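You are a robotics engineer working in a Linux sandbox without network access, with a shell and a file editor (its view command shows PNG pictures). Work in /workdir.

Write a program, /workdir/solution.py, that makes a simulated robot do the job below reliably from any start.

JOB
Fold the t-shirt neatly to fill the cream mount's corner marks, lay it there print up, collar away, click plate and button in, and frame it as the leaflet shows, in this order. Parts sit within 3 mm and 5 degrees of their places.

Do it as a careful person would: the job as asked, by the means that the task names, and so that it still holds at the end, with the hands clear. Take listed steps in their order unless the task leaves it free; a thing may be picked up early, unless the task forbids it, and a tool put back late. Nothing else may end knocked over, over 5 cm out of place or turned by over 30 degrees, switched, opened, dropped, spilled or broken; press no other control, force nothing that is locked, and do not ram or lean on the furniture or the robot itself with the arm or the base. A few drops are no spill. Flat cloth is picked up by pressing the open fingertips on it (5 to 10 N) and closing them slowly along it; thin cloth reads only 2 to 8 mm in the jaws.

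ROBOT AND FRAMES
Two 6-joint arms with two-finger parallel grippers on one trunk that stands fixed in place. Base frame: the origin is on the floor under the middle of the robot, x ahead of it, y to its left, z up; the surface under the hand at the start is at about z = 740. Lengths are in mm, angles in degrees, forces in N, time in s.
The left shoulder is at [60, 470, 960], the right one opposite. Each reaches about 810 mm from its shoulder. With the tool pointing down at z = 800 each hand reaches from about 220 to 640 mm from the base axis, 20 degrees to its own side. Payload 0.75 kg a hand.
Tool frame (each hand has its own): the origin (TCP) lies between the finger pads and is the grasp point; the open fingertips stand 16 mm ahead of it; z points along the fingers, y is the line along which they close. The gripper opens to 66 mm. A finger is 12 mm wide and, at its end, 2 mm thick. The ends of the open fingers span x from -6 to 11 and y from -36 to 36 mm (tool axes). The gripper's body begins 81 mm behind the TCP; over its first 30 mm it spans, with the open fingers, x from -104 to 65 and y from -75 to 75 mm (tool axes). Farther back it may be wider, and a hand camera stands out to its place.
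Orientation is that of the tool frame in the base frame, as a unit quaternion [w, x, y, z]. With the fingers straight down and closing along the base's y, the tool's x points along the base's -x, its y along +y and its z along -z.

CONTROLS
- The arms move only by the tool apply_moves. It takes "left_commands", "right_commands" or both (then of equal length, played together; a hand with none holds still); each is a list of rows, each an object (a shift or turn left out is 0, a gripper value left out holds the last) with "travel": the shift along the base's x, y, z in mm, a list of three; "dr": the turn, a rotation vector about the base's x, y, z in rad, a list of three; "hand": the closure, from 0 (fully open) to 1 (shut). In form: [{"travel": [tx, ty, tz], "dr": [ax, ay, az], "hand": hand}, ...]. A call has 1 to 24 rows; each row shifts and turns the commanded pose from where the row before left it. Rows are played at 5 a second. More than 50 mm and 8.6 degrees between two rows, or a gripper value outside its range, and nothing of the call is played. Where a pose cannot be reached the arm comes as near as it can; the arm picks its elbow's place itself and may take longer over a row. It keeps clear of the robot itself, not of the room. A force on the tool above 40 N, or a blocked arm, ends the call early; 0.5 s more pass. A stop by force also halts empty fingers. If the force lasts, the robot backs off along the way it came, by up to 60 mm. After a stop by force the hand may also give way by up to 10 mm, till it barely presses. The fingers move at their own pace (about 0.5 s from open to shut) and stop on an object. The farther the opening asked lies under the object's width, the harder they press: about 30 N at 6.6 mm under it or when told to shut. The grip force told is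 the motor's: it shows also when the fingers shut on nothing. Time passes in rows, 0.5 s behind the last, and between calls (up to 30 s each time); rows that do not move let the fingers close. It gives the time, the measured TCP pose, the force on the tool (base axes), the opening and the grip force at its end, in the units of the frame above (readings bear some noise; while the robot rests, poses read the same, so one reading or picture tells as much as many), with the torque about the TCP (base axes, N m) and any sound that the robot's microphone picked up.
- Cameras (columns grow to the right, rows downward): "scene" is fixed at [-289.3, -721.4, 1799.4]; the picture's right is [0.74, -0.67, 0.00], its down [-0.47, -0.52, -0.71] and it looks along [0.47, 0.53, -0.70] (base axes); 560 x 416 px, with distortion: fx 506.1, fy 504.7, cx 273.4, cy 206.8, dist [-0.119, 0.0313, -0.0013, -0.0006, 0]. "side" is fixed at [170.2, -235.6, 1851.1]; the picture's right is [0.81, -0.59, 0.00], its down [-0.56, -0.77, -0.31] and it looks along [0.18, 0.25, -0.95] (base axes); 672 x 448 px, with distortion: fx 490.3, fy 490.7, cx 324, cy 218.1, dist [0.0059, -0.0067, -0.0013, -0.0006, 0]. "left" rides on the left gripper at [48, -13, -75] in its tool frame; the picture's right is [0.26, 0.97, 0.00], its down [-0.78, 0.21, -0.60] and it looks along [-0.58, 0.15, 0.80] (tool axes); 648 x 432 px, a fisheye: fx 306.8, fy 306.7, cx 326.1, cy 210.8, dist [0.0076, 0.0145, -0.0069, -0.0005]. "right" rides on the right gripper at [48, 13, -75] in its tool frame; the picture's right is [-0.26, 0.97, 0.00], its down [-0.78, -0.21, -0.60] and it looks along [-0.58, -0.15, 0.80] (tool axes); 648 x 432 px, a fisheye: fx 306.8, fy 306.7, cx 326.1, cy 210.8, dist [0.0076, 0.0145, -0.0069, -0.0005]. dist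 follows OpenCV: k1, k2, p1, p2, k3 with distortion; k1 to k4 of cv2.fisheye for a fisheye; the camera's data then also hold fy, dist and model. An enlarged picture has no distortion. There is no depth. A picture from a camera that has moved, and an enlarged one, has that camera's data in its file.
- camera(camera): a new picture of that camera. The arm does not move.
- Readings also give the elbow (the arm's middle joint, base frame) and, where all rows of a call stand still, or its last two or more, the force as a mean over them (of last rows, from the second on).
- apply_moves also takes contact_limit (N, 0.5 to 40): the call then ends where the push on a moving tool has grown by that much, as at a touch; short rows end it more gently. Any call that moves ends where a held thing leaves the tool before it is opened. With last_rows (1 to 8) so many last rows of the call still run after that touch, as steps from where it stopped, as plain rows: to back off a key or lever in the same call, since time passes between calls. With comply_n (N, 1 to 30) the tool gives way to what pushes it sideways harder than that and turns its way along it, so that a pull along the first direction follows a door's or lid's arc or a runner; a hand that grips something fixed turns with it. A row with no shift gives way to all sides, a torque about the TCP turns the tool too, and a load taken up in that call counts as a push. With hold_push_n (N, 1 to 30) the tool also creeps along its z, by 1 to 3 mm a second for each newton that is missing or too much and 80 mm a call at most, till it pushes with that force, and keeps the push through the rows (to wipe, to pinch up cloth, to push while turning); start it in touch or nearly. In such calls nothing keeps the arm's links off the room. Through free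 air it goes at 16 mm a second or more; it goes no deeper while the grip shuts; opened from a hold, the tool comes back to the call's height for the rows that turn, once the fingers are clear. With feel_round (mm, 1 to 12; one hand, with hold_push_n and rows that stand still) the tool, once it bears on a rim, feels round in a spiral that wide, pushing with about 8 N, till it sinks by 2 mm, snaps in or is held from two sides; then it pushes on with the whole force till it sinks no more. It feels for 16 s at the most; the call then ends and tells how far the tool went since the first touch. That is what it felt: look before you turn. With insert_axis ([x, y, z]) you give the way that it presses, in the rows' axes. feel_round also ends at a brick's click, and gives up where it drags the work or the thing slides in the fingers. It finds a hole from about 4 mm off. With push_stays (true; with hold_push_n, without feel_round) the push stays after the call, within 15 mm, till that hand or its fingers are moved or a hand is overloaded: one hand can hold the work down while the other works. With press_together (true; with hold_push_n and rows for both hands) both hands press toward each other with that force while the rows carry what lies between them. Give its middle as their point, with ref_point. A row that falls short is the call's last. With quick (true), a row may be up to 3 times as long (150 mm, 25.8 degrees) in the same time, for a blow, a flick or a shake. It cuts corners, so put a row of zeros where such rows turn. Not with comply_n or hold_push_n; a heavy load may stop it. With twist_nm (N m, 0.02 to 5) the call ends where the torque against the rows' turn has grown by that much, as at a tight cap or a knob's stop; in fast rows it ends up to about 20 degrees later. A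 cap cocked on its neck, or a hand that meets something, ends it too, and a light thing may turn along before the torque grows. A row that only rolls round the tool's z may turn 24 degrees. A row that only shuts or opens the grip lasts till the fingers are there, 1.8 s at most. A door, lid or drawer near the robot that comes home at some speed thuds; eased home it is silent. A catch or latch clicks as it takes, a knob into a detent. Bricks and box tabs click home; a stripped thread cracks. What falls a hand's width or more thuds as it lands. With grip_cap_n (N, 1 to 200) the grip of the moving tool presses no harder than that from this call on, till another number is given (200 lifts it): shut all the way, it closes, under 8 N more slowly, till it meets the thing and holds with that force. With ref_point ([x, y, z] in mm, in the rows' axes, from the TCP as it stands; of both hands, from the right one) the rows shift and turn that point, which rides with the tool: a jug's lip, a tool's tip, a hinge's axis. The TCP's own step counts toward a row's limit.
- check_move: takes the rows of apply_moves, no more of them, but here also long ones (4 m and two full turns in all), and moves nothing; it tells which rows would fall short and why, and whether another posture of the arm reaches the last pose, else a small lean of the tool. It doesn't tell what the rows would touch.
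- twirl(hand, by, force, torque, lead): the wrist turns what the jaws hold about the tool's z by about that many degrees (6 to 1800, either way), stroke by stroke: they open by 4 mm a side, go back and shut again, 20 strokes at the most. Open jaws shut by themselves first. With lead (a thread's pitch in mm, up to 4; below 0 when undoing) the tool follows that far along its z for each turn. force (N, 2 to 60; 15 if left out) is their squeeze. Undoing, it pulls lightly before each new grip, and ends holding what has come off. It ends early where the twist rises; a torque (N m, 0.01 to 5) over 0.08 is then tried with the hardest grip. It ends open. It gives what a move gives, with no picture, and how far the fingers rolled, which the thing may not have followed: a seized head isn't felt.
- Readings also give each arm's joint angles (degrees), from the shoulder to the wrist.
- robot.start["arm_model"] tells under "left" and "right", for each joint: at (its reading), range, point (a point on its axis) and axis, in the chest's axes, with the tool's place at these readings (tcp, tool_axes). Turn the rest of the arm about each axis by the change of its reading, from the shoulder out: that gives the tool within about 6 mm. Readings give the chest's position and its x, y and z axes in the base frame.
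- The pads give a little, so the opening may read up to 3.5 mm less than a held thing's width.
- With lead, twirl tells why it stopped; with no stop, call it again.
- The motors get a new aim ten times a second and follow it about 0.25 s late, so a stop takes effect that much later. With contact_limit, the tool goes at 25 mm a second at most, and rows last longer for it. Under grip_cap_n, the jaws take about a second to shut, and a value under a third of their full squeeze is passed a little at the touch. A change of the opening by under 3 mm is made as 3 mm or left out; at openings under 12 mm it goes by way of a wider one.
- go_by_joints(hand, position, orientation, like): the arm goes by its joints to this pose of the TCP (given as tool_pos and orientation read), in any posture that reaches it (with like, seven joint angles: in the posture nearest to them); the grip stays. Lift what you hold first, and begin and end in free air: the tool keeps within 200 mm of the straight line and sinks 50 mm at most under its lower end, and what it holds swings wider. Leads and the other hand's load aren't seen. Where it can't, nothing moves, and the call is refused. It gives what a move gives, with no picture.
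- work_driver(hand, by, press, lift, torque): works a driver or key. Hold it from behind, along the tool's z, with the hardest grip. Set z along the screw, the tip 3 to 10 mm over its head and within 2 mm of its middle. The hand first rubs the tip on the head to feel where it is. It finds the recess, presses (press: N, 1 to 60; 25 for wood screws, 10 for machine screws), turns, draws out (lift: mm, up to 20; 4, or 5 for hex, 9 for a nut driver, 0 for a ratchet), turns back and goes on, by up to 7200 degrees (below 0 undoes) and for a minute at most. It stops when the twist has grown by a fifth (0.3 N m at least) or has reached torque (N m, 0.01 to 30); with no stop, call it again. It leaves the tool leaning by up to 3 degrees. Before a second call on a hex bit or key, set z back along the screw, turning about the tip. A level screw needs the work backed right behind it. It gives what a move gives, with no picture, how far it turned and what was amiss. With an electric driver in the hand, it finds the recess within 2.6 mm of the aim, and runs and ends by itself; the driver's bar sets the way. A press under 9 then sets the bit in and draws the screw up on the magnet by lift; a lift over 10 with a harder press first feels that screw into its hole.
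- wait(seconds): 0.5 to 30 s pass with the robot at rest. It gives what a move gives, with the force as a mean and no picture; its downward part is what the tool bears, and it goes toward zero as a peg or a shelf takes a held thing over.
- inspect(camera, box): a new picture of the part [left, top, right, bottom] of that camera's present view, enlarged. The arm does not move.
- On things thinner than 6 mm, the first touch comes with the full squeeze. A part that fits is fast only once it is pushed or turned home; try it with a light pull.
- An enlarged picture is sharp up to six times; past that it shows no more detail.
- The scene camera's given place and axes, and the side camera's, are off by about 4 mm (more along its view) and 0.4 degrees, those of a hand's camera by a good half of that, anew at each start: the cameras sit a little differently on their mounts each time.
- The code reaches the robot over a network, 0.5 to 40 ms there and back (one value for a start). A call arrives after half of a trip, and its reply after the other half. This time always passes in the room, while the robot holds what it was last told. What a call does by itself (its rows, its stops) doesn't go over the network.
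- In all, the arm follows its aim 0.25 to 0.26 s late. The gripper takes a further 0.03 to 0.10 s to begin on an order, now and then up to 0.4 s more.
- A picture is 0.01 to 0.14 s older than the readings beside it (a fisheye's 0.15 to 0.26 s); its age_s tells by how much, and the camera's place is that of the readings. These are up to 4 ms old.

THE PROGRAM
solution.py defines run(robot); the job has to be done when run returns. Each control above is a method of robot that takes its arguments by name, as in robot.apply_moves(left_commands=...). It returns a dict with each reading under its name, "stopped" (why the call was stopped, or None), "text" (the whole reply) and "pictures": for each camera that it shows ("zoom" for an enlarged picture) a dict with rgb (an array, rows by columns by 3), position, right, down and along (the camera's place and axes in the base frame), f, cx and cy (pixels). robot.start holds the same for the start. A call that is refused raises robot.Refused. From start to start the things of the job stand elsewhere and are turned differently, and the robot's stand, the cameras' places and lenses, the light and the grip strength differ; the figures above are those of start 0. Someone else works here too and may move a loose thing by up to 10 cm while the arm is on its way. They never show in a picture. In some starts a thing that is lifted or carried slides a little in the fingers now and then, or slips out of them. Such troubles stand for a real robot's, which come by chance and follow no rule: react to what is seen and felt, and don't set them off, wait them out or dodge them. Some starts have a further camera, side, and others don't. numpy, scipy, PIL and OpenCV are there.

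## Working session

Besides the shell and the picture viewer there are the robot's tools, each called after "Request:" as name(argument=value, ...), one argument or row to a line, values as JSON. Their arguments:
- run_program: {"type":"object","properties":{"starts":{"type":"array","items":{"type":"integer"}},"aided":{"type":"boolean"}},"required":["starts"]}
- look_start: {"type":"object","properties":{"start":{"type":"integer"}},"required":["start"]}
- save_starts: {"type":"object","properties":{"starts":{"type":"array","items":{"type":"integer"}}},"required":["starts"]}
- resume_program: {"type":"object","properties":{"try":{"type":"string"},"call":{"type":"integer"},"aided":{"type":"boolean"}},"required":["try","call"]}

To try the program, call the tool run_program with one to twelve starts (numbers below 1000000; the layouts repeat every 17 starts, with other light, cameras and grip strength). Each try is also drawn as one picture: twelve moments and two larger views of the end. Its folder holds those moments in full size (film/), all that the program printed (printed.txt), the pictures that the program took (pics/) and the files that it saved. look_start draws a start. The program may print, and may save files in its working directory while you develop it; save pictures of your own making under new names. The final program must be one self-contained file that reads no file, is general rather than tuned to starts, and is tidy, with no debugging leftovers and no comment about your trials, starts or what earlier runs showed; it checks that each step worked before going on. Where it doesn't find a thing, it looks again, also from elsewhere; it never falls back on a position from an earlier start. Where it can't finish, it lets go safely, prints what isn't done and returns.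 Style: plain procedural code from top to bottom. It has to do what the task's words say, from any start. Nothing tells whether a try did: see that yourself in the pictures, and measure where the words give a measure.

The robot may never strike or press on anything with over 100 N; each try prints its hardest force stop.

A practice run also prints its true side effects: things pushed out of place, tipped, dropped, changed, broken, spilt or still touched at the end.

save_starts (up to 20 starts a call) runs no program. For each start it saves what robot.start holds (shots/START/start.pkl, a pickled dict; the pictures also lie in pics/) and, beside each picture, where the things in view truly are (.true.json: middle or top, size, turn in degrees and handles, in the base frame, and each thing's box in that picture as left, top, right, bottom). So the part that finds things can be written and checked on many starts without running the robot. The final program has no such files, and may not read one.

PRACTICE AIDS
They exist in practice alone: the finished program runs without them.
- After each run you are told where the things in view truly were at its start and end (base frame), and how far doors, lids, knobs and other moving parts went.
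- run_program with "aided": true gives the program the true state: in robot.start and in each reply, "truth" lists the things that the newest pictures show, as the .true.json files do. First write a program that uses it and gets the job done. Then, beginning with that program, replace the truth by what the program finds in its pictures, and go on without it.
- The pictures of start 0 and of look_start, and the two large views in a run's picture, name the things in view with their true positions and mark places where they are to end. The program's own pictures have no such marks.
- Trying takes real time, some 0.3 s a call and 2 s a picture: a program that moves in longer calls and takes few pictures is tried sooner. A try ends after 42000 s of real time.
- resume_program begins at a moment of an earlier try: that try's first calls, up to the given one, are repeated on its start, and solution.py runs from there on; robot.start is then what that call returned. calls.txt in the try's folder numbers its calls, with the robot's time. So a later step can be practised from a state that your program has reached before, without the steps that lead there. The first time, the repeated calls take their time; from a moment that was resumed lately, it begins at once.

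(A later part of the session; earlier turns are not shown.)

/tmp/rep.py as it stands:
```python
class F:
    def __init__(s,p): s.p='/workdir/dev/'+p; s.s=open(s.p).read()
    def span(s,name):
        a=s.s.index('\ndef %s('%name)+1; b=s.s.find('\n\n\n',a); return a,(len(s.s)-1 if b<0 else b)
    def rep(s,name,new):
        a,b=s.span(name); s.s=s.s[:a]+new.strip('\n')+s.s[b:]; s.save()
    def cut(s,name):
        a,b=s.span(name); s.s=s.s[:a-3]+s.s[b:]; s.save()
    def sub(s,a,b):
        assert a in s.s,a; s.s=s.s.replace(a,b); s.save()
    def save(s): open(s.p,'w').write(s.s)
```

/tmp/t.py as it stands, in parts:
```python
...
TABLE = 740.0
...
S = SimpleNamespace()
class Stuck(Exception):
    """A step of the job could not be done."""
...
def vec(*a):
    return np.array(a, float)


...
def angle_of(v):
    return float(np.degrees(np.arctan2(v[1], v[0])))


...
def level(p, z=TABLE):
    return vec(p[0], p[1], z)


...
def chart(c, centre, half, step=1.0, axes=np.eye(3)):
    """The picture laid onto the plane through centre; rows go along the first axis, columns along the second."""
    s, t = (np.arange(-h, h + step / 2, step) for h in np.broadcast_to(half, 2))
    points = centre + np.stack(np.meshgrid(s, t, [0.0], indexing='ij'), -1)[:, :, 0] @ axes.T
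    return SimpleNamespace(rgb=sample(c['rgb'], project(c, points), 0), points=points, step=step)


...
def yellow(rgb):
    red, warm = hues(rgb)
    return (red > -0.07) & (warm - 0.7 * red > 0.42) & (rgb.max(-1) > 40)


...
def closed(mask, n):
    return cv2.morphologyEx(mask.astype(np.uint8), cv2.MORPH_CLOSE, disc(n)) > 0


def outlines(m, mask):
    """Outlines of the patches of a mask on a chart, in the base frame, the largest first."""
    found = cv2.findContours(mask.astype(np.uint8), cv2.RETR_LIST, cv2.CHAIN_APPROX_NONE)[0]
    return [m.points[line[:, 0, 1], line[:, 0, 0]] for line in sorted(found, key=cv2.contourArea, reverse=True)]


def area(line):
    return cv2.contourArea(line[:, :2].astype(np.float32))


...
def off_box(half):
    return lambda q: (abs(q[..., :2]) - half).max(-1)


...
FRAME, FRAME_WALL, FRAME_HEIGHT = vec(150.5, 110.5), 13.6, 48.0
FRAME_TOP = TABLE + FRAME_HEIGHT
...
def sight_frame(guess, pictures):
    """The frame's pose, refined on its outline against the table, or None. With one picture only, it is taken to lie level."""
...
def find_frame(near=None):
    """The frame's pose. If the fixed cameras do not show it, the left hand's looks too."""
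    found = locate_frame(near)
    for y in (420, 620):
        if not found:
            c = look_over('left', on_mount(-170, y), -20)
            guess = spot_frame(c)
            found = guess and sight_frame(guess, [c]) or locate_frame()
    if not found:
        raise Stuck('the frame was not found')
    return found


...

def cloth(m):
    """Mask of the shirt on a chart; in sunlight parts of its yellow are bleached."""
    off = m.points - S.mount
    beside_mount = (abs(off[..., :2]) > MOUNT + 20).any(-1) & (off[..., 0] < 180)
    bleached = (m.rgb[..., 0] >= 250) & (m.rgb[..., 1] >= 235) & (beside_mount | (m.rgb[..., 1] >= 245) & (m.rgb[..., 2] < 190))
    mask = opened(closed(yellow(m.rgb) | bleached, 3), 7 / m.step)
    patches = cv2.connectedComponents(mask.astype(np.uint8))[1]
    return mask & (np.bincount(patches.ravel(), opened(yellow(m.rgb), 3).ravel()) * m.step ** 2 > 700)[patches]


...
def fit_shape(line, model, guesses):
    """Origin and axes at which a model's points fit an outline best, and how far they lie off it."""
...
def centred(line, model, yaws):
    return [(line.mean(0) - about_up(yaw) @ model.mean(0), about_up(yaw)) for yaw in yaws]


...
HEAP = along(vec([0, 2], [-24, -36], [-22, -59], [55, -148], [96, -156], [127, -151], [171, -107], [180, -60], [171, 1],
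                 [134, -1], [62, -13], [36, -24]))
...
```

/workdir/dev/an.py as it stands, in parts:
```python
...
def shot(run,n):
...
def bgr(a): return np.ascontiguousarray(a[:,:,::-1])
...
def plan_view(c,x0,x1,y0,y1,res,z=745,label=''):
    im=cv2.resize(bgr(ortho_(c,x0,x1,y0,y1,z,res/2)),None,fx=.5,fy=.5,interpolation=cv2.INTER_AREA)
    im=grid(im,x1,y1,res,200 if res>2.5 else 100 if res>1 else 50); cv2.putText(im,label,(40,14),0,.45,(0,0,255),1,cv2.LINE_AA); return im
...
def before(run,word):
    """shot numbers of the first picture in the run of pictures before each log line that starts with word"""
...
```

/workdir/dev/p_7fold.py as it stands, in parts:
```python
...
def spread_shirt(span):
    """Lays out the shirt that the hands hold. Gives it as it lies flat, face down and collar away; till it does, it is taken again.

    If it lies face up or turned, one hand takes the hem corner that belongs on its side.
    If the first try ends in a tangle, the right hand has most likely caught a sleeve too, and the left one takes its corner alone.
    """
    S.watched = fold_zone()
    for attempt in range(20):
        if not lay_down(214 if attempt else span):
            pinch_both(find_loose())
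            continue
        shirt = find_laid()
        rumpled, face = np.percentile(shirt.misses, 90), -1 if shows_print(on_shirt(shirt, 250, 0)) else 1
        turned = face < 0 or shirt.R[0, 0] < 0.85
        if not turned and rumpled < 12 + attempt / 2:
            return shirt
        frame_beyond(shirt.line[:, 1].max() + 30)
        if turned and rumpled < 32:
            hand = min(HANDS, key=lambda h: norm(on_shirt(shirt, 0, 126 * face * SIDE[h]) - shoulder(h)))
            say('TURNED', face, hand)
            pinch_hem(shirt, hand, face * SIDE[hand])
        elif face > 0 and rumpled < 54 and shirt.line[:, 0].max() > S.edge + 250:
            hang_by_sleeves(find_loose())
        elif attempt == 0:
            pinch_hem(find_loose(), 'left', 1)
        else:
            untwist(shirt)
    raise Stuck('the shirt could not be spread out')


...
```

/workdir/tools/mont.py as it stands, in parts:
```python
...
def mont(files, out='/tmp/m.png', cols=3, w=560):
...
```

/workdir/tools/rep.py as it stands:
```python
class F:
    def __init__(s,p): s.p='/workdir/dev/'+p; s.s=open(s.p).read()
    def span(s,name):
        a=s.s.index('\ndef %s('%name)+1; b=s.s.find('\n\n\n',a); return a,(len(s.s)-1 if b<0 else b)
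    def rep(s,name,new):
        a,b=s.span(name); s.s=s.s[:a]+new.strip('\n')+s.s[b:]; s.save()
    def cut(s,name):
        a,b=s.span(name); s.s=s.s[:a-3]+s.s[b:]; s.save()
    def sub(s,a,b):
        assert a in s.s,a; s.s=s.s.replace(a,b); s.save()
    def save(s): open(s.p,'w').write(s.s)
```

View /tmp/m.png

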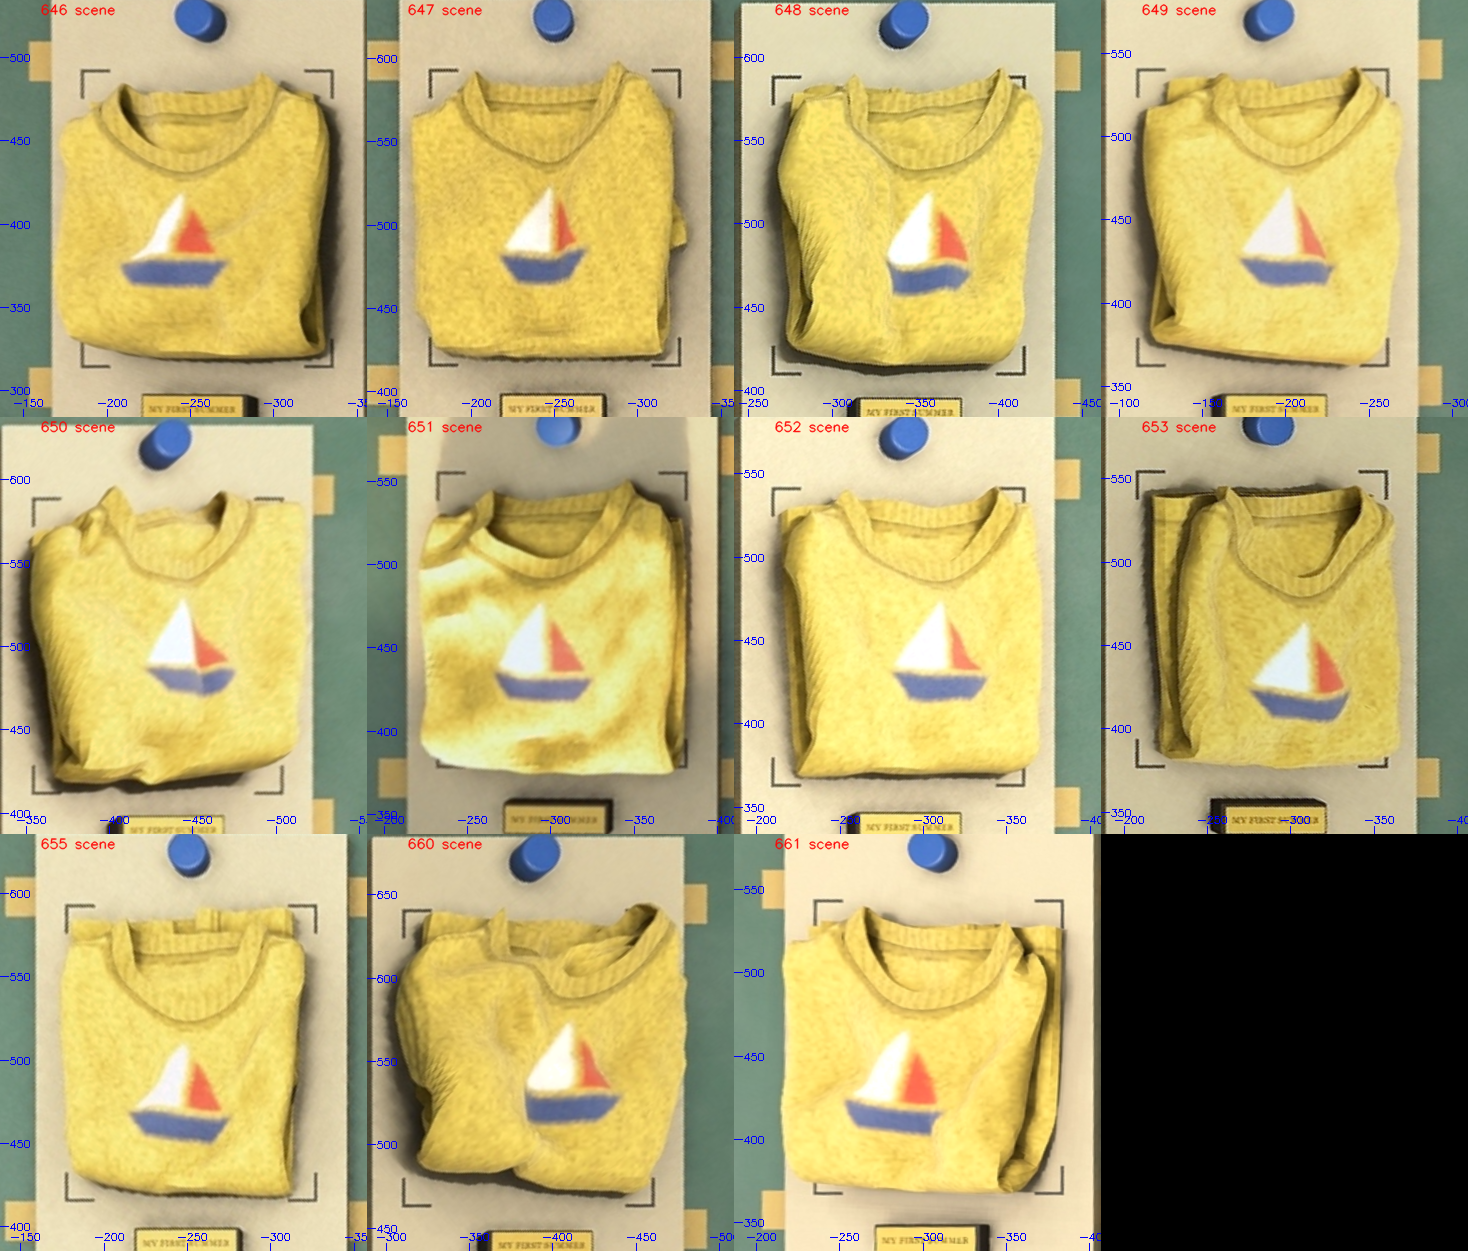

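```bash
cd /workdir; cat > /tmp/e.py <<'EOF'
exec(open('/workdir/tools/rep.py').read())
f=F('p_1vision.py')
f.sub("points=points, step=step)", "points=points, step=step, eye=c['position'])")
f=F('p_6shirt.py')
f.sub('''def cloth(m):
    """Mask of the shirt on a chart; in sunlight parts of its yellow are bleached."""''', '''def under_frame(m):
    """Mask of what the frame covers on a chart, as it was last seen."""
    rays = m.points - m.eye
    crossings = (m.eye + rays * (z - m.eye[2]) / rays[..., 2:] for z in (TABLE, FRAME_TOP))
    return np.any([off_box(FRAME)((points - S.frame.top) @ S.frame.R) < 7 for points in crossings], 0)


def cloth(m):
    """Mask of the shirt on a chart. In sunlight parts of its yellow are bleached as white as the frame."""''')
f.sub("yellow(m.rgb) | bleached, 3)", "yellow(m.rgb) | bleached & ~under_frame(m), 3)")
f=F('p_3things.py')
f.sub('''        raise Stuck('the frame was not found')
    return found''', '''        raise Stuck('the frame was not found')
    S.frame = found
    return found''')
EOF
python3 /tmp/e.py; tools/t /tmp/t.py; sed -i 's/^what=sys.argv/S.frame=SimpleNamespace(top=vec(0,5000,788),R=np.eye(3))\nwhat=sys.argv/' tools/ends
cat > /tmp/a.py <<'EOF'
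exec(open('/workdir/dev/an.py').read())
run='084_start654'; ims=[]
c=shot(run,180); g=SimpleNamespace(top=vec(431,234,788)+level(S.mount-vec(460,-498,0),0),R=np.eye(3)); S.frame=sight_frame(g,[c]) or g; fr=S.frame; print(fr.top)
for n in (170,176):
    c=shot(run,n); S.frame=fr
    m=chart(c,vec(440,0,745),170,1.0); k=cloth(m); im=bgr(m.rgb).copy(); im[k]=im[k]*0.5+(100,0,100); ims.append(im[::-1,::-1].copy())
    line=[l for l in outlines(m,closed(k,5)) if area(l)>8000][0]; h=fit_shape(line,HEAP,centred(line,HEAP,range(0,360,20))); print(n,h.origin,round(angle_of(h.R[:,0])),np.percentile(h.misses,[50,90]))
for s,idx in (('648',(0,2)),('660',(0,))):
    run='084_start'+s; fp=before(run,'packet')
    for i in idx:
        c=shot(run,fp[i]); o=S.mount if i else vec(S.edge+85,S.lane,0)
        ims.append(plan_view(c,o[0]-125,o[0]+125,o[1]-125,o[1]+125,0.7,755,s+' %d '%i+c['_name']))
mont(ims,cols=5,w=300)
EOF
python3 /tmp/a.py; tools/g 84 'half|packet|edges|flat|crease' 660 | head -9 | cut -c1-170;  tools/g 84 'half|packet|edges|flat|crease|nudged' 648 | head -12 | cut -c1-170
```

```text
2111 lines; longest 145
[435.1 234.6 788. ]
170 [351.5 -84.2 745. ] 79 [ 3.2 10.2]
176 [446.3 103.  745. ] -50 [ 7.  59.5]
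== 084_start660
flat [321.1 6.5 745. ] 2.0 89780 [ 1.8 6.7 18.4] [[122, 126, 125, 146, 117], [127, 130, 135, 176, 135]]
crease left -2.4 
edges [320. 10.8 745. ] 2.2 [[69, 60, 62, 63, 58], [124, 129, 134, 181, 124]]
crease right 11.0 
edges [312.7 1.7 745. ] 3.9 [[69, 63, 67, 66, 60], [69, 69, 69, 70, 67]]
half 0 340 4
packet [-12.3 -9.2 0. ] yaw -0.8 size 155 153 fill 0.9
flat [284.3 41.7 745. ] -25.8 55049 [ 22.7 85.1 105.5] [[98, 135, 160, 119, 22], [-71, 111, 114, 111, 75]]
== 084_start648
flat [281.4 1.6 745. ] 4.0 90158 [ 1.7 8.2 21.3] [[124, 127, 127, 150, 132], [126, 132, 134, 183, 122]]
crease left -4.6 
edges [276.2 -3.5 745. ] 5.0 [[65, 67, 66, 66, 66], [116, 125, 129, 180, 122]]
crease right 16.5 
edges [273.9 -6.7 745. ] 8.4 [[65, 71, 73, 71, 69], [74, 70, 64, 73, 79]]
half -4 347 1
packet [-8.3 1.6 0. ] yaw 8.7 size 172 161 fill 0.9
packet [1.7 6.3 0. ] yaw 9.2 size 175 179 fill 0.8
nudged [0.8 0.4 0.3]
packet [-0.7 3.2 -0. ] yaw 0.7 size 176 180 fill 0.8
flat [197.5 39.9 745. ] -36.6 46765 [ 25.8 99.8 139.9] [[104, 130, 99, 157, 94], [-74, 34, 56, 69, 49]]
```

View /tmp/m.png

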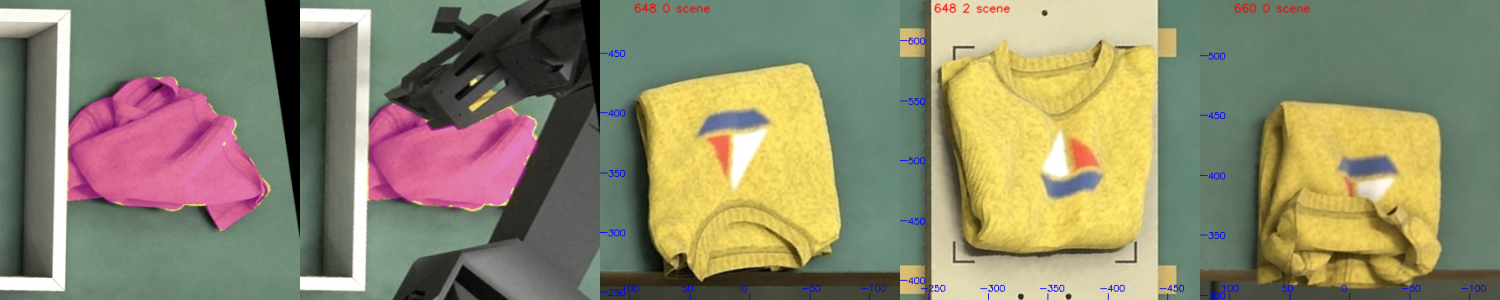

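```bash
cd /workdir; cat > /tmp/e.py <<'EOF'
exec(open('/workdir/tools/rep.py').read())
f=F('p_7fold.py')
f.sub("If the first try ends in a tangle, the right hand has most likely caught a sleeve too, and the left one takes its corner alone.",
      "After a first tangle the left hand takes its corner alone, since the right one may have caught a sleeve too.")
EOF
python3 /tmp/e.py; tools/t; python3 -m py_compile solution.py && echo ok; grep -c "say(\|pickle\|open(\|truth" solution.py; grep -n "print(" solution.py; grep -n -i "trial\|earlier\|debug\|practice\|layout\|TODO" solution.py; grep -n "#" solution.py | cut -c1-110; diff old/tidy2.py solution.py; cp solution.py old/tidy3.py; mkdir -p old/dev19; cp dev/*.py old/dev19/; md5sum solution.py
```

```text
2111 lines; longest 145
ok
0
1651:def shows_print(centre):
1875:        rumpled, face = np.percentile(shirt.misses, 90), -1 if shows_print(on_shirt(shirt, 250, 0)) else 1
2061:            if fills_marks(packet) and shows_print(on_mount(0, 0, BOARD + 25)):
2108:        print('Done.')
2110:        print('Not done: %s (%s).' % (', '.join(to_do), trouble))
28:# ---------------------------------------------------------------- geometry
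79:# ---------------------------------------------------------------- the arms
298:# ---------------------------------------------------------------- cameras
494:# ---------------------------------------------------------------- the mount, and calibration by it
715:# ---------------------------------------------------------------- finding things
923:# ---------------------------------------------------------------- plate and button
1337:# ---------------------------------------------------------------- the frame
1479:# ---------------------------------------------------------------- seeing the shirt
1656:# ---------------------------------------------------------------- handling cloth
2085:# ---------------------------------------------------------------- the job
379c379
<     return SimpleNamespace(rgb=sample(c['rgb'], project(c, points), 0), points=points, step=step)
---
>     return SimpleNamespace(rgb=sample(c['rgb'], project(c, points), 0), points=points, step=step, eye=c['position'])
780a781
>     S.frame = found
1479a1481,1487
> def under_frame(m):
>     """Mask of what the frame covers on a chart, as it was last seen."""
>     rays = m.points - m.eye
>     crossings = (m.eye + rays * (z - m.eye[2]) / rays[..., 2:] for z in (TABLE, FRAME_TOP))
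>     return np.any([off_box(FRAME)((points - S.frame.top) @ S.frame.R) < 7 for points in crossings], 0)
> 
> 
1481c1489
<     """Mask of the shirt on a chart; in sunlight parts of its yellow are bleached."""
---
>     """Mask of the shirt on a chart. In sunlight parts of its yellow are bleached as white as the frame."""
1485c1493
<     mask = opened(closed(yellow(m.rgb) | bleached, 3), 7 / m.step)
---
>     mask = opened(closed(yellow(m.rgb) | bleached & ~under_frame(m), 3), 7 / m.step)
1859c1867
<     If the first try ends in a tangle, the right hand has most likely caught a sleeve too, and the left one takes its corner alone.
---
>     After a first tangle the left hand takes its corner alone, since the right one may have caught a sleeve too.
5fabbe88bfc058e3302aa344f66dad61  solution.py
```

Request:
run_program(
  starts=[670,671,672,673,675,676,677,678,680,682,684,685],
)

```text
start 670: the program ran to its end; ended at 433 s after 287 calls; force stops 0; side effects: none; picture: runs/085_start670/film.png
truly, at the start (base frame, mm): yellow baby t-shirt middle [507.0, -26.0, 763.0], its own corners (two of the hem, then the upper outer ends) [[551.0, -85.0, 775.0], [403.0, -55.0, 742.0], [513.0, 71.0, 741.0], [574.0, -73.0, 767.0]], the middle of its top edge [562.0, -85.0, 742.0], 25% lying open; open box frame middle [484.0, 310.0, 764.0], turned -67.0 degrees; keepsake plate middle [329.0, -140.0, 748.0], turned -120.0 degrees; keepsake button middle [292.0, -430.0, 748.0], turned 155.0 degrees; peg holder middle [283.0, -303.0, 744.0], turned -90.0 degrees
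truly, at the end (base frame, mm): yellow baby t-shirt middle [448.0, -300.0, 762.0], its own corners (two of the hem, then the upper outer ends) [[533.0, -290.0, 763.0], [528.0, -309.0, 759.0], [447.0, -345.0, 758.0], [408.0, -226.0, 750.0]], the middle of its top edge [531.0, -305.0, 762.0], 27% lying open; open box frame middle [461.0, -296.0, 764.0], turned -90.0 degrees; keepsake plate middle [341.0, -298.0, 750.0], turned -90.0 degrees; keepsake button middle [579.0, -298.0, 751.0], turned -136.0 degrees
Done.

start 671: the program ran to its end; ended at 667 s after 495 calls; force stops 0; side effects: none; picture: runs/085_start671/film.png
truly, at the start (base frame, mm): yellow baby t-shirt middle [471.0, -216.0, 763.0], its own corners (two of the hem, then the upper outer ends) [[535.0, -253.0, 774.0], [386.0, -289.0, 745.0], [438.0, -122.0, 741.0], [553.0, -231.0, 767.0]], the middle of its top edge [545.0, -250.0, 742.0], 26% lying open; open box frame middle [428.0, 134.0, 764.0], turned 101.0 degrees; keepsake plate middle [401.0, -323.0, 748.0], turned 39.0 degrees; keepsake button middle [318.0, -117.0, 748.0], turned 48.0 degrees; peg holder middle [283.0, -503.0, 744.0], turned -90.0 degrees
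truly, at the end (base frame, mm): yellow baby t-shirt middle [452.0, -493.0, 762.0], its own corners (two of the hem, then the upper outer ends) [[527.0, -476.0, 765.0], [536.0, -504.0, 763.0], [460.0, -532.0, 757.0], [444.0, -468.0, 763.0]], the middle of its top edge [529.0, -494.0, 768.0], 25% lying open; open box frame middle [460.0, -496.0, 764.0], turned 90.0 degrees; keepsake plate middle [341.0, -498.0, 750.0], turned -90.0 degrees; keepsake button middle [579.0, -498.0, 751.0], turned -10.0 degrees; peg holder middle [283.0, -503.0, 744.0], turned -90.0 degrees
Done.

start 672: the program ran to its end; ended at 410 s after 288 calls; force stops 0; side effects: none; picture: runs/085_start672/film.png
truly, at the start (base frame, mm): yellow baby t-shirt middle [558.0, 34.0, 763.0], its own corners (two of the hem, then the upper outer ends) [[622.0, -2.0, 775.0], [474.0, -34.0, 742.0], [525.0, 126.0, 741.0], [638.0, 18.0, 767.0]], the middle of its top edge [632.0, 3.0, 742.0], 25% lying open; open box frame middle [482.0, 337.0, 764.0], turned 70.0 degrees; keepsake plate middle [387.0, -53.0, 748.0], turned -170.0 degrees; keepsake button middle [286.0, -380.0, 748.0], turned -54.0 degrees; peg holder middle [333.0, -252.0, 744.0], turned -90.0 degrees
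truly, at the end (base frame, mm): yellow baby t-shirt middle [502.0, -247.0, 764.0], its own corners (two of the hem, then the upper outer ends) [[586.0, -228.0, 768.0], [574.0, -298.0, 768.0], [489.0, -274.0, 765.0], [516.0, -198.0, 759.0]], the middle of its top edge [577.0, -249.0, 761.0], 26% lying open; open box frame middle [511.0, -246.0, 764.0], turned 90.0 degrees; keepsake plate middle [391.0, -247.0, 750.0], turned -90.0 degrees; keepsake button middle [629.0, -247.0, 751.0], turned 4.0 degrees
Done.

start 673: the program ran to its end; ended at 501 s after 351 calls; force stops 0; side effects: none; picture: runs/085_start673/film.png
truly, at the start (base frame, mm): yellow baby t-shirt middle [513.0, 73.0, 763.0], its own corners (two of the hem, then the upper outer ends) [[569.0, 24.0, 775.0], [417.0, 22.0, 742.0], [499.0, 168.0, 741.0], [588.0, 41.0, 767.0]], the middle of its top edge [579.0, 28.0, 742.0], 25% lying open; open box frame middle [546.0, 341.0, 764.0], turned -75.0 degrees; keepsake plate middle [371.0, -115.0, 748.0], turned 132.0 degrees; keepsake button middle [515.0, -99.0, 748.0], turned 111.0 degrees; peg holder middle [333.0, -253.0, 744.0], turned -90.0 degrees
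truly, at the end (base frame, mm): yellow baby t-shirt middle [499.0, -245.0, 762.0], its own corners (two of the hem, then the upper outer ends) [[586.0, -219.0, 760.0], [567.0, -261.0, 757.0], [509.0, -305.0, 759.0], [501.0, -205.0, 758.0]], the middle of its top edge [580.0, -243.0, 758.0], 26% lying open; open box frame middle [511.0, -248.0, 764.0], turned -90.0 degrees; keepsake plate middle [391.0, -248.0, 750.0], turned -90.0 degrees; keepsake button middle [629.0, -248.0, 751.0], turned 95.0 degrees
Done.

start 675: the program ran to its end; ended at 429 s after 297 calls; force stops 0; side effects: none; picture: runs/085_start675/film.png
truly, at the start (base frame, mm): yellow baby t-shirt middle [463.0, 123.0, 763.0], its own corners (two of the hem, then the upper outer ends) [[519.0, 74.0, 775.0], [367.0, 72.0, 742.0], [449.0, 218.0, 741.0], [538.0, 91.0, 767.0]], the middle of its top edge [529.0, 78.0, 742.0], 25% lying open; open box frame middle [491.0, 405.0, 764.0], turned 97.0 degrees; keepsake plate middle [543.0, -59.0, 748.0], turned 2.0 degrees; keepsake button middle [302.0, -327.0, 748.0], turned -3.0 degrees
truly, at the end (base frame, mm): yellow baby t-shirt middle [451.0, -191.0, 763.0], its own corners (two of the hem, then the upper outer ends) [[540.0, -170.0, 756.0], [534.0, -239.0, 755.0], [466.0, -232.0, 757.0], [429.0, -112.0, 764.0]], the middle of its top edge [527.0, -207.0, 766.0], 25% lying open; open box frame middle [461.0, -197.0, 764.0], turned 90.0 degrees; keepsake plate middle [341.0, -198.0, 750.0], turned -90.0 degrees; keepsake button middle [579.0, -198.0, 751.0], turned 38.0 degrees
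Done.

start 676: the program ran to its end; ended at 997 s after 622 calls; force stops 0; side effects: none; picture: runs/085_start676/film.png
truly, at the start (base frame, mm): yellow baby t-shirt middle [463.0, 23.0, 763.0], its own corners (two of the hem, then the upper outer ends) [[519.0, -26.0, 775.0], [367.0, -27.0, 742.0], [449.0, 119.0, 741.0], [538.0, -9.0, 767.0]], the middle of its top edge [529.0, -22.0, 742.0], 25% lying open; open box frame middle [461.0, 260.0, 764.0], turned -87.0 degrees; keepsake plate middle [362.0, -185.0, 748.0], turned -11.0 degrees; keepsake button middle [306.0, -74.0, 748.0], turned -168.0 degrees; peg holder middle [283.0, -302.0, 744.0], turned -90.0 degrees
truly, at the end (base frame, mm): yellow baby t-shirt middle [453.0, -302.0, 763.0], its own corners (two of the hem, then the upper outer ends) [[541.0, -298.0, 765.0], [534.0, -317.0, 767.0], [456.0, -355.0, 761.0], [443.0, -259.0, 758.0]], the middle of its top edge [530.0, -298.0, 769.0], 26% lying open; open box frame middle [461.0, -297.0, 764.0], turned -90.0 degrees; keepsake plate middle [341.0, -297.0, 750.0], turned -90.0 degrees; keepsake button middle [579.0, -297.0, 751.0], turned -115.0 degrees
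Done.

start 677: the program ran to its end; ended at 491 s after 361 calls; force stops 0; side effects: none; picture: runs/085_start677/film.png
truly, at the start (base frame, mm): yellow baby t-shirt middle [555.0, -116.0, 763.0], its own corners (two of the hem, then the upper outer ends) [[610.0, -166.0, 775.0], [458.0, -164.0, 742.0], [543.0, -19.0, 741.0], [629.0, -149.0, 767.0]], the middle of its top edge [620.0, -163.0, 742.0], 25% lying open; open box frame middle [553.0, 200.0, 764.0], turned -2.0 degrees; keepsake plate middle [393.0, -147.0, 748.0], turned 61.0 degrees; keepsake button middle [359.0, -270.0, 748.0], turned 39.0 degrees; peg holder middle [383.0, -402.0, 744.0], turned -90.0 degrees
truly, at the end (base frame, mm): yellow baby t-shirt middle [551.0, -396.0, 762.0], its own corners (two of the hem, then the upper outer ends) [[627.0, -376.0, 758.0], [625.0, -418.0, 765.0], [559.0, -395.0, 754.0], [544.0, -330.0, 755.0]], the middle of its top edge [635.0, -398.0, 761.0], 25% lying open; open box frame middle [561.0, -396.0, 764.0], turned -90.0 degrees; keepsake plate middle [441.0, -397.0, 750.0], turned -90.0 degrees; keepsake button middle [679.0, -397.0, 751.0], turned 10.0 degrees; peg holder middle [383.0, -402.0, 744.0], turned -90.0 degrees
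Done.

start 678: the program ran to its end; ended at 460 s after 317 calls; force stops 0; side effects: none; picture: runs/085_start678/film.png
truly, at the start (base frame, mm): yellow baby t-shirt middle [501.0, -27.0, 763.0], its own corners (two of the hem, then the upper outer ends) [[560.0, -72.0, 775.0], [409.0, -84.0, 742.0], [480.0, 68.0, 741.0], [579.0, -53.0, 767.0]], the middle of its top edge [571.0, -68.0, 742.0], 25% lying open; open box frame middle [515.0, 319.0, 764.0], turned -91.0 degrees; keepsake plate middle [286.0, -33.0, 748.0], turned -102.0 degrees; keepsake button middle [300.0, -129.0, 748.0], turned 156.0 degrees; peg holder middle [283.0, -303.0, 744.0], turned -90.0 degrees
truly, at the end (base frame, mm): yellow baby t-shirt middle [451.0, -294.0, 762.0], its own corners (two of the hem, then the upper outer ends) [[537.0, -285.0, 763.0], [527.0, -308.0, 763.0], [435.0, -311.0, 757.0], [437.0, -254.0, 758.0]], the middle of its top edge [530.0, -289.0, 766.0], 25% lying open; open box frame middle [460.0, -298.0, 764.0], turned -90.0 degrees; keepsake plate middle [341.0, -298.0, 750.0], turned -90.0 degrees; keepsake button middle [579.0, -298.0, 751.0], turned 119.0 degrees
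Done.

start 680: the program ran to its end; ended at 451 s after 290 calls; force stops 0; side effects: none; picture: runs/085_start680/film.png
truly, at the start (base frame, mm): yellow baby t-shirt middle [451.0, 34.0, 763.0], its own corners (two of the hem, then the upper outer ends) [[493.0, -27.0, 775.0], [345.0, 8.0, 742.0], [461.0, 130.0, 741.0], [516.0, -16.0, 767.0]], the middle of its top edge [504.0, -27.0, 742.0], 25% lying open; open box frame middle [418.0, 362.0, 764.0], turned -8.0 degrees; keepsake plate middle [308.0, -364.0, 749.0], turned -121.0 degrees; keepsake button middle [310.0, -100.0, 748.0], turned 101.0 degrees; peg holder middle [233.0, -253.0, 744.0], turned -90.0 degrees
truly, at the end (base frame, mm): yellow baby t-shirt middle [402.0, -247.0, 764.0], its own corners (two of the hem, then the upper outer ends) [[492.0, -235.0, 763.0], [451.0, -291.0, 762.0], [401.0, -281.0, 762.0], [407.0, -193.0, 758.0]], the middle of its top edge [481.0, -251.0, 758.0], 24% lying open; open box frame middle [410.0, -248.0, 764.0], turned -90.0 degrees; keepsake plate middle [291.0, -248.0, 750.0], turned -90.0 degrees; keepsake button middle [529.0, -248.0, 751.0], turned 70.0 degrees
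Done.

start 682: the program ran to its end; ended at 517 s after 362 calls; force stops 0; side effects: none; picture: runs/085_start682/film.png
truly, at the start (base frame, mm): yellow baby t-shirt middle [536.0, 28.0, 763.0], its own corners (two of the hem, then the upper outer ends) [[577.0, -33.0, 775.0], [430.0, 4.0, 742.0], [546.0, 125.0, 741.0], [601.0, -21.0, 767.0]], the middle of its top edge [589.0, -32.0, 742.0], 25% lying open; open box frame middle [466.0, 253.0, 764.0], turned -93.0 degrees; keepsake plate middle [317.0, -222.0, 748.0], turned 51.0 degrees; keepsake button middle [371.0, -127.0, 748.0], turned -29.0 degrees; peg holder middle [333.0, -353.0, 744.0], turned -90.0 degrees
truly, at the end (base frame, mm): yellow baby t-shirt middle [501.0, -341.0, 762.0], its own corners (two of the hem, then the upper outer ends) [[589.0, -325.0, 759.0], [587.0, -346.0, 763.0], [499.0, -376.0, 762.0], [499.0, -290.0, 759.0]], the middle of its top edge [581.0, -350.0, 764.0], 25% lying open; open box frame middle [511.0, -349.0, 764.0], turned -90.0 degrees; keepsake plate middle [391.0, -348.0, 750.0], turned -91.0 degrees; keepsake button middle [629.0, -348.0, 751.0], turned -65.0 degrees
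Done.

start 684: the program ran to its end; ended at 798 s after 552 calls; force stops 0; side effects: none; picture: runs/085_start684/film.png
truly, at the start (base frame, mm): yellow baby t-shirt middle [513.0, -127.0, 763.0], its own corners (two of the hem, then the upper outer ends) [[569.0, -176.0, 775.0], [417.0, -177.0, 742.0], [499.0, -31.0, 741.0], [588.0, -159.0, 767.0]], the middle of its top edge [579.0, -172.0, 742.0], 25% lying open; open box frame middle [529.0, 120.0, 764.0], turned 92.0 degrees; keepsake plate middle [474.0, -260.0, 748.0], turned -100.0 degrees; keepsake button middle [317.0, -188.0, 748.0], turned -140.0 degrees; peg holder middle [333.0, -452.0, 744.0], turned -90.0 degrees; leaflet middle [793.0, -270.0, 873.0], turned -79.0 degrees
truly, at the end (base frame, mm): yellow baby t-shirt middle [500.0, -443.0, 762.0], its own corners (two of the hem, then the upper outer ends) [[572.0, -413.0, 757.0], [581.0, -460.0, 762.0], [490.0, -470.0, 762.0], [489.0, -380.0, 758.0]], the middle of its top edge [580.0, -442.0, 764.0], 25% lying open; open box frame middle [511.0, -446.0, 764.0], turned 90.0 degrees; keepsake plate middle [391.0, -447.0, 750.0], turned -90.0 degrees; keepsake button middle [629.0, -447.0, 751.0], turned 172.0 degrees; peg holder middle [333.0, -452.0, 744.0], turned -90.0 degrees
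Done.

start 685: the program ran to its end; ended at 554 s after 394 calls; force stops 0; side effects: none; picture: runs/085_start685/film.png
truly, at the start (base frame, mm): yellow baby t-shirt middle [470.0, -33.0, 763.0], its own corners (two of the hem, then the upper outer ends) [[535.0, -68.0, 774.0], [391.0, -110.0, 752.0], [435.0, 62.0, 741.0], [553.0, -45.0, 767.0]], the middle of its top edge [545.0, -64.0, 742.0], 26% lying open; open box frame middle [450.0, 294.0, 764.0], turned 5.0 degrees; keepsake plate middle [409.0, -146.0, 747.0], turned -103.0 degrees; keepsake button middle [318.0, -327.0, 748.0], turned 86.0 degrees; peg holder middle [283.0, -303.0, 744.0], turned -90.0 degrees; leaflet middle [706.0, 1.0, 873.0], turned -92.0 degrees
truly, at the end (base frame, mm): yellow baby t-shirt middle [451.0, -296.0, 763.0], its own corners (two of the hem, then the upper outer ends) [[527.0, -280.0, 758.0], [522.0, -314.0, 767.0], [458.0, -327.0, 759.0], [463.0, -240.0, 758.0]], the middle of its top edge [534.0, -319.0, 765.0], 24% lying open; open box frame middle [461.0, -298.0, 764.0], turned -90.0 degrees; keepsake plate middle [341.0, -297.0, 750.0], turned -90.0 degrees; keepsake button middle [579.0, -298.0, 751.0], turned -85.0 degrees
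Done.
```

```bash
cd /workdir; md5sum solution.py old/tidy3.py; rm -f /tmp/m.png; tools/ends 85; python3 -c "
import cv2; im=cv2.imread('/tmp/m.png'); cv2.imwrite('/tmp/m.png',cv2.resize(im,None,fx=.8,fy=.8,interpolation=cv2.INTER_AREA))"
```

```text
5fabbe88bfc058e3302aa344f66dad61  solution.py
5fabbe88bfc058e3302aa344f66dad61  old/tidy3.py
670 266 size 172 x 164 off [-2.3  3.1] yaw 0.0 fill 0.87 beyond marks 9 blue 364
671 487 size 170 x 147 off [-1.1  3.4] yaw 0.6 fill 0.91 beyond marks 1 blue 432
672 272 size 170 x 163 off [-1.7 -1. ] yaw 0.4 fill 0.85 beyond marks 6 blue 355
673 330 size 171 x 161 off [-3.  -0.4] yaw 0.0 fill 0.89 beyond marks 5 blue 410
675 278 size 164 x 167 off [-1.6  5.2] yaw 0.0 fill 0.85 beyond marks 12 blue 389
676 617 size 171 x 157 off [ 2.2 -2.9] yaw -2.5 fill 0.56 beyond marks 7 blue 342
677 327 size 174 x 157 off [-1.3  2.5] yaw 1.9 fill 0.86 beyond marks 5 blue 356
678 298 size 167 x 144 off [-2.3  3.4] yaw 0.8 fill 0.93 beyond marks 0 blue 483
680 257 size 173 x 145 off [0.7 1.4] yaw -2.6 fill 0.91 beyond marks -1 blue 413
682 339 size 165 x 154 off [-1.6  5.3] yaw 0.8 fill 0.90 beyond marks 7 blue 373
684 544 size 171 x 154 off [-2.2  1.1] yaw -2.3 fill 0.88 beyond marks 1 blue 461
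685 374 size 170 x 152 off [-0.3  0. ] yaw -1.6 fill 0.89 beyond marks 1 blue 371
```

View /tmp/m.png

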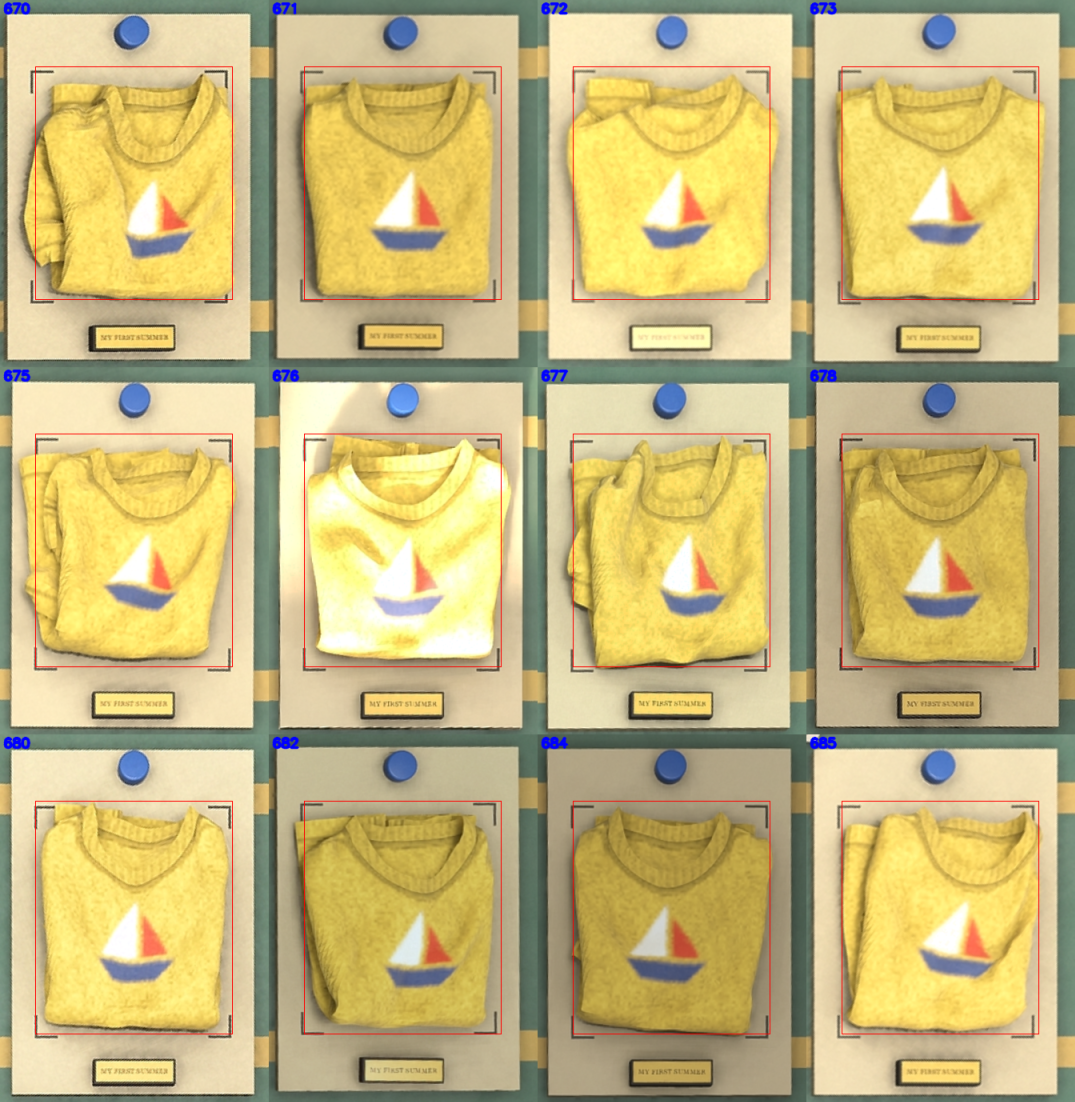

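```bash
cd /workdir && md5sum solution.py old/tidy3.py && wc -l solution.py && ls runs | tail -15 && for s in 671 676 684 670; do echo "== $s"; ls runs/085_start$s; cat runs/085_start$s/printed.txt; wc -l runs/085_start$s/calls.txt; done
```

```text
5fabbe88bfc058e3302aa344f66dad61  solution.py
5fabbe88bfc058e3302aa344f66dad61  old/tidy3.py
2111 solution.py
084_start655
084_start660
084_start661
085_start670
085_start671
085_start672
085_start673
085_start675
085_start676
085_start677
085_start678
085_start680
085_start682
085_start684
085_start685
== 671
calls.txt
film
film.png
pics
printed.txt
solution.py
Done.
495 runs/085_start671/calls.txt
== 676
calls.txt
film
film.png
pics
printed.txt
solution.py
Done.
622 runs/085_start676/calls.txt
== 684
calls.txt
film
film.png
pics
printed.txt
solution.py
Done.
552 runs/085_start684/calls.txt
== 670
calls.txt
film
film.png
pics
printed.txt
solution.py
Done.
287 runs/085_start670/calls.txt
```

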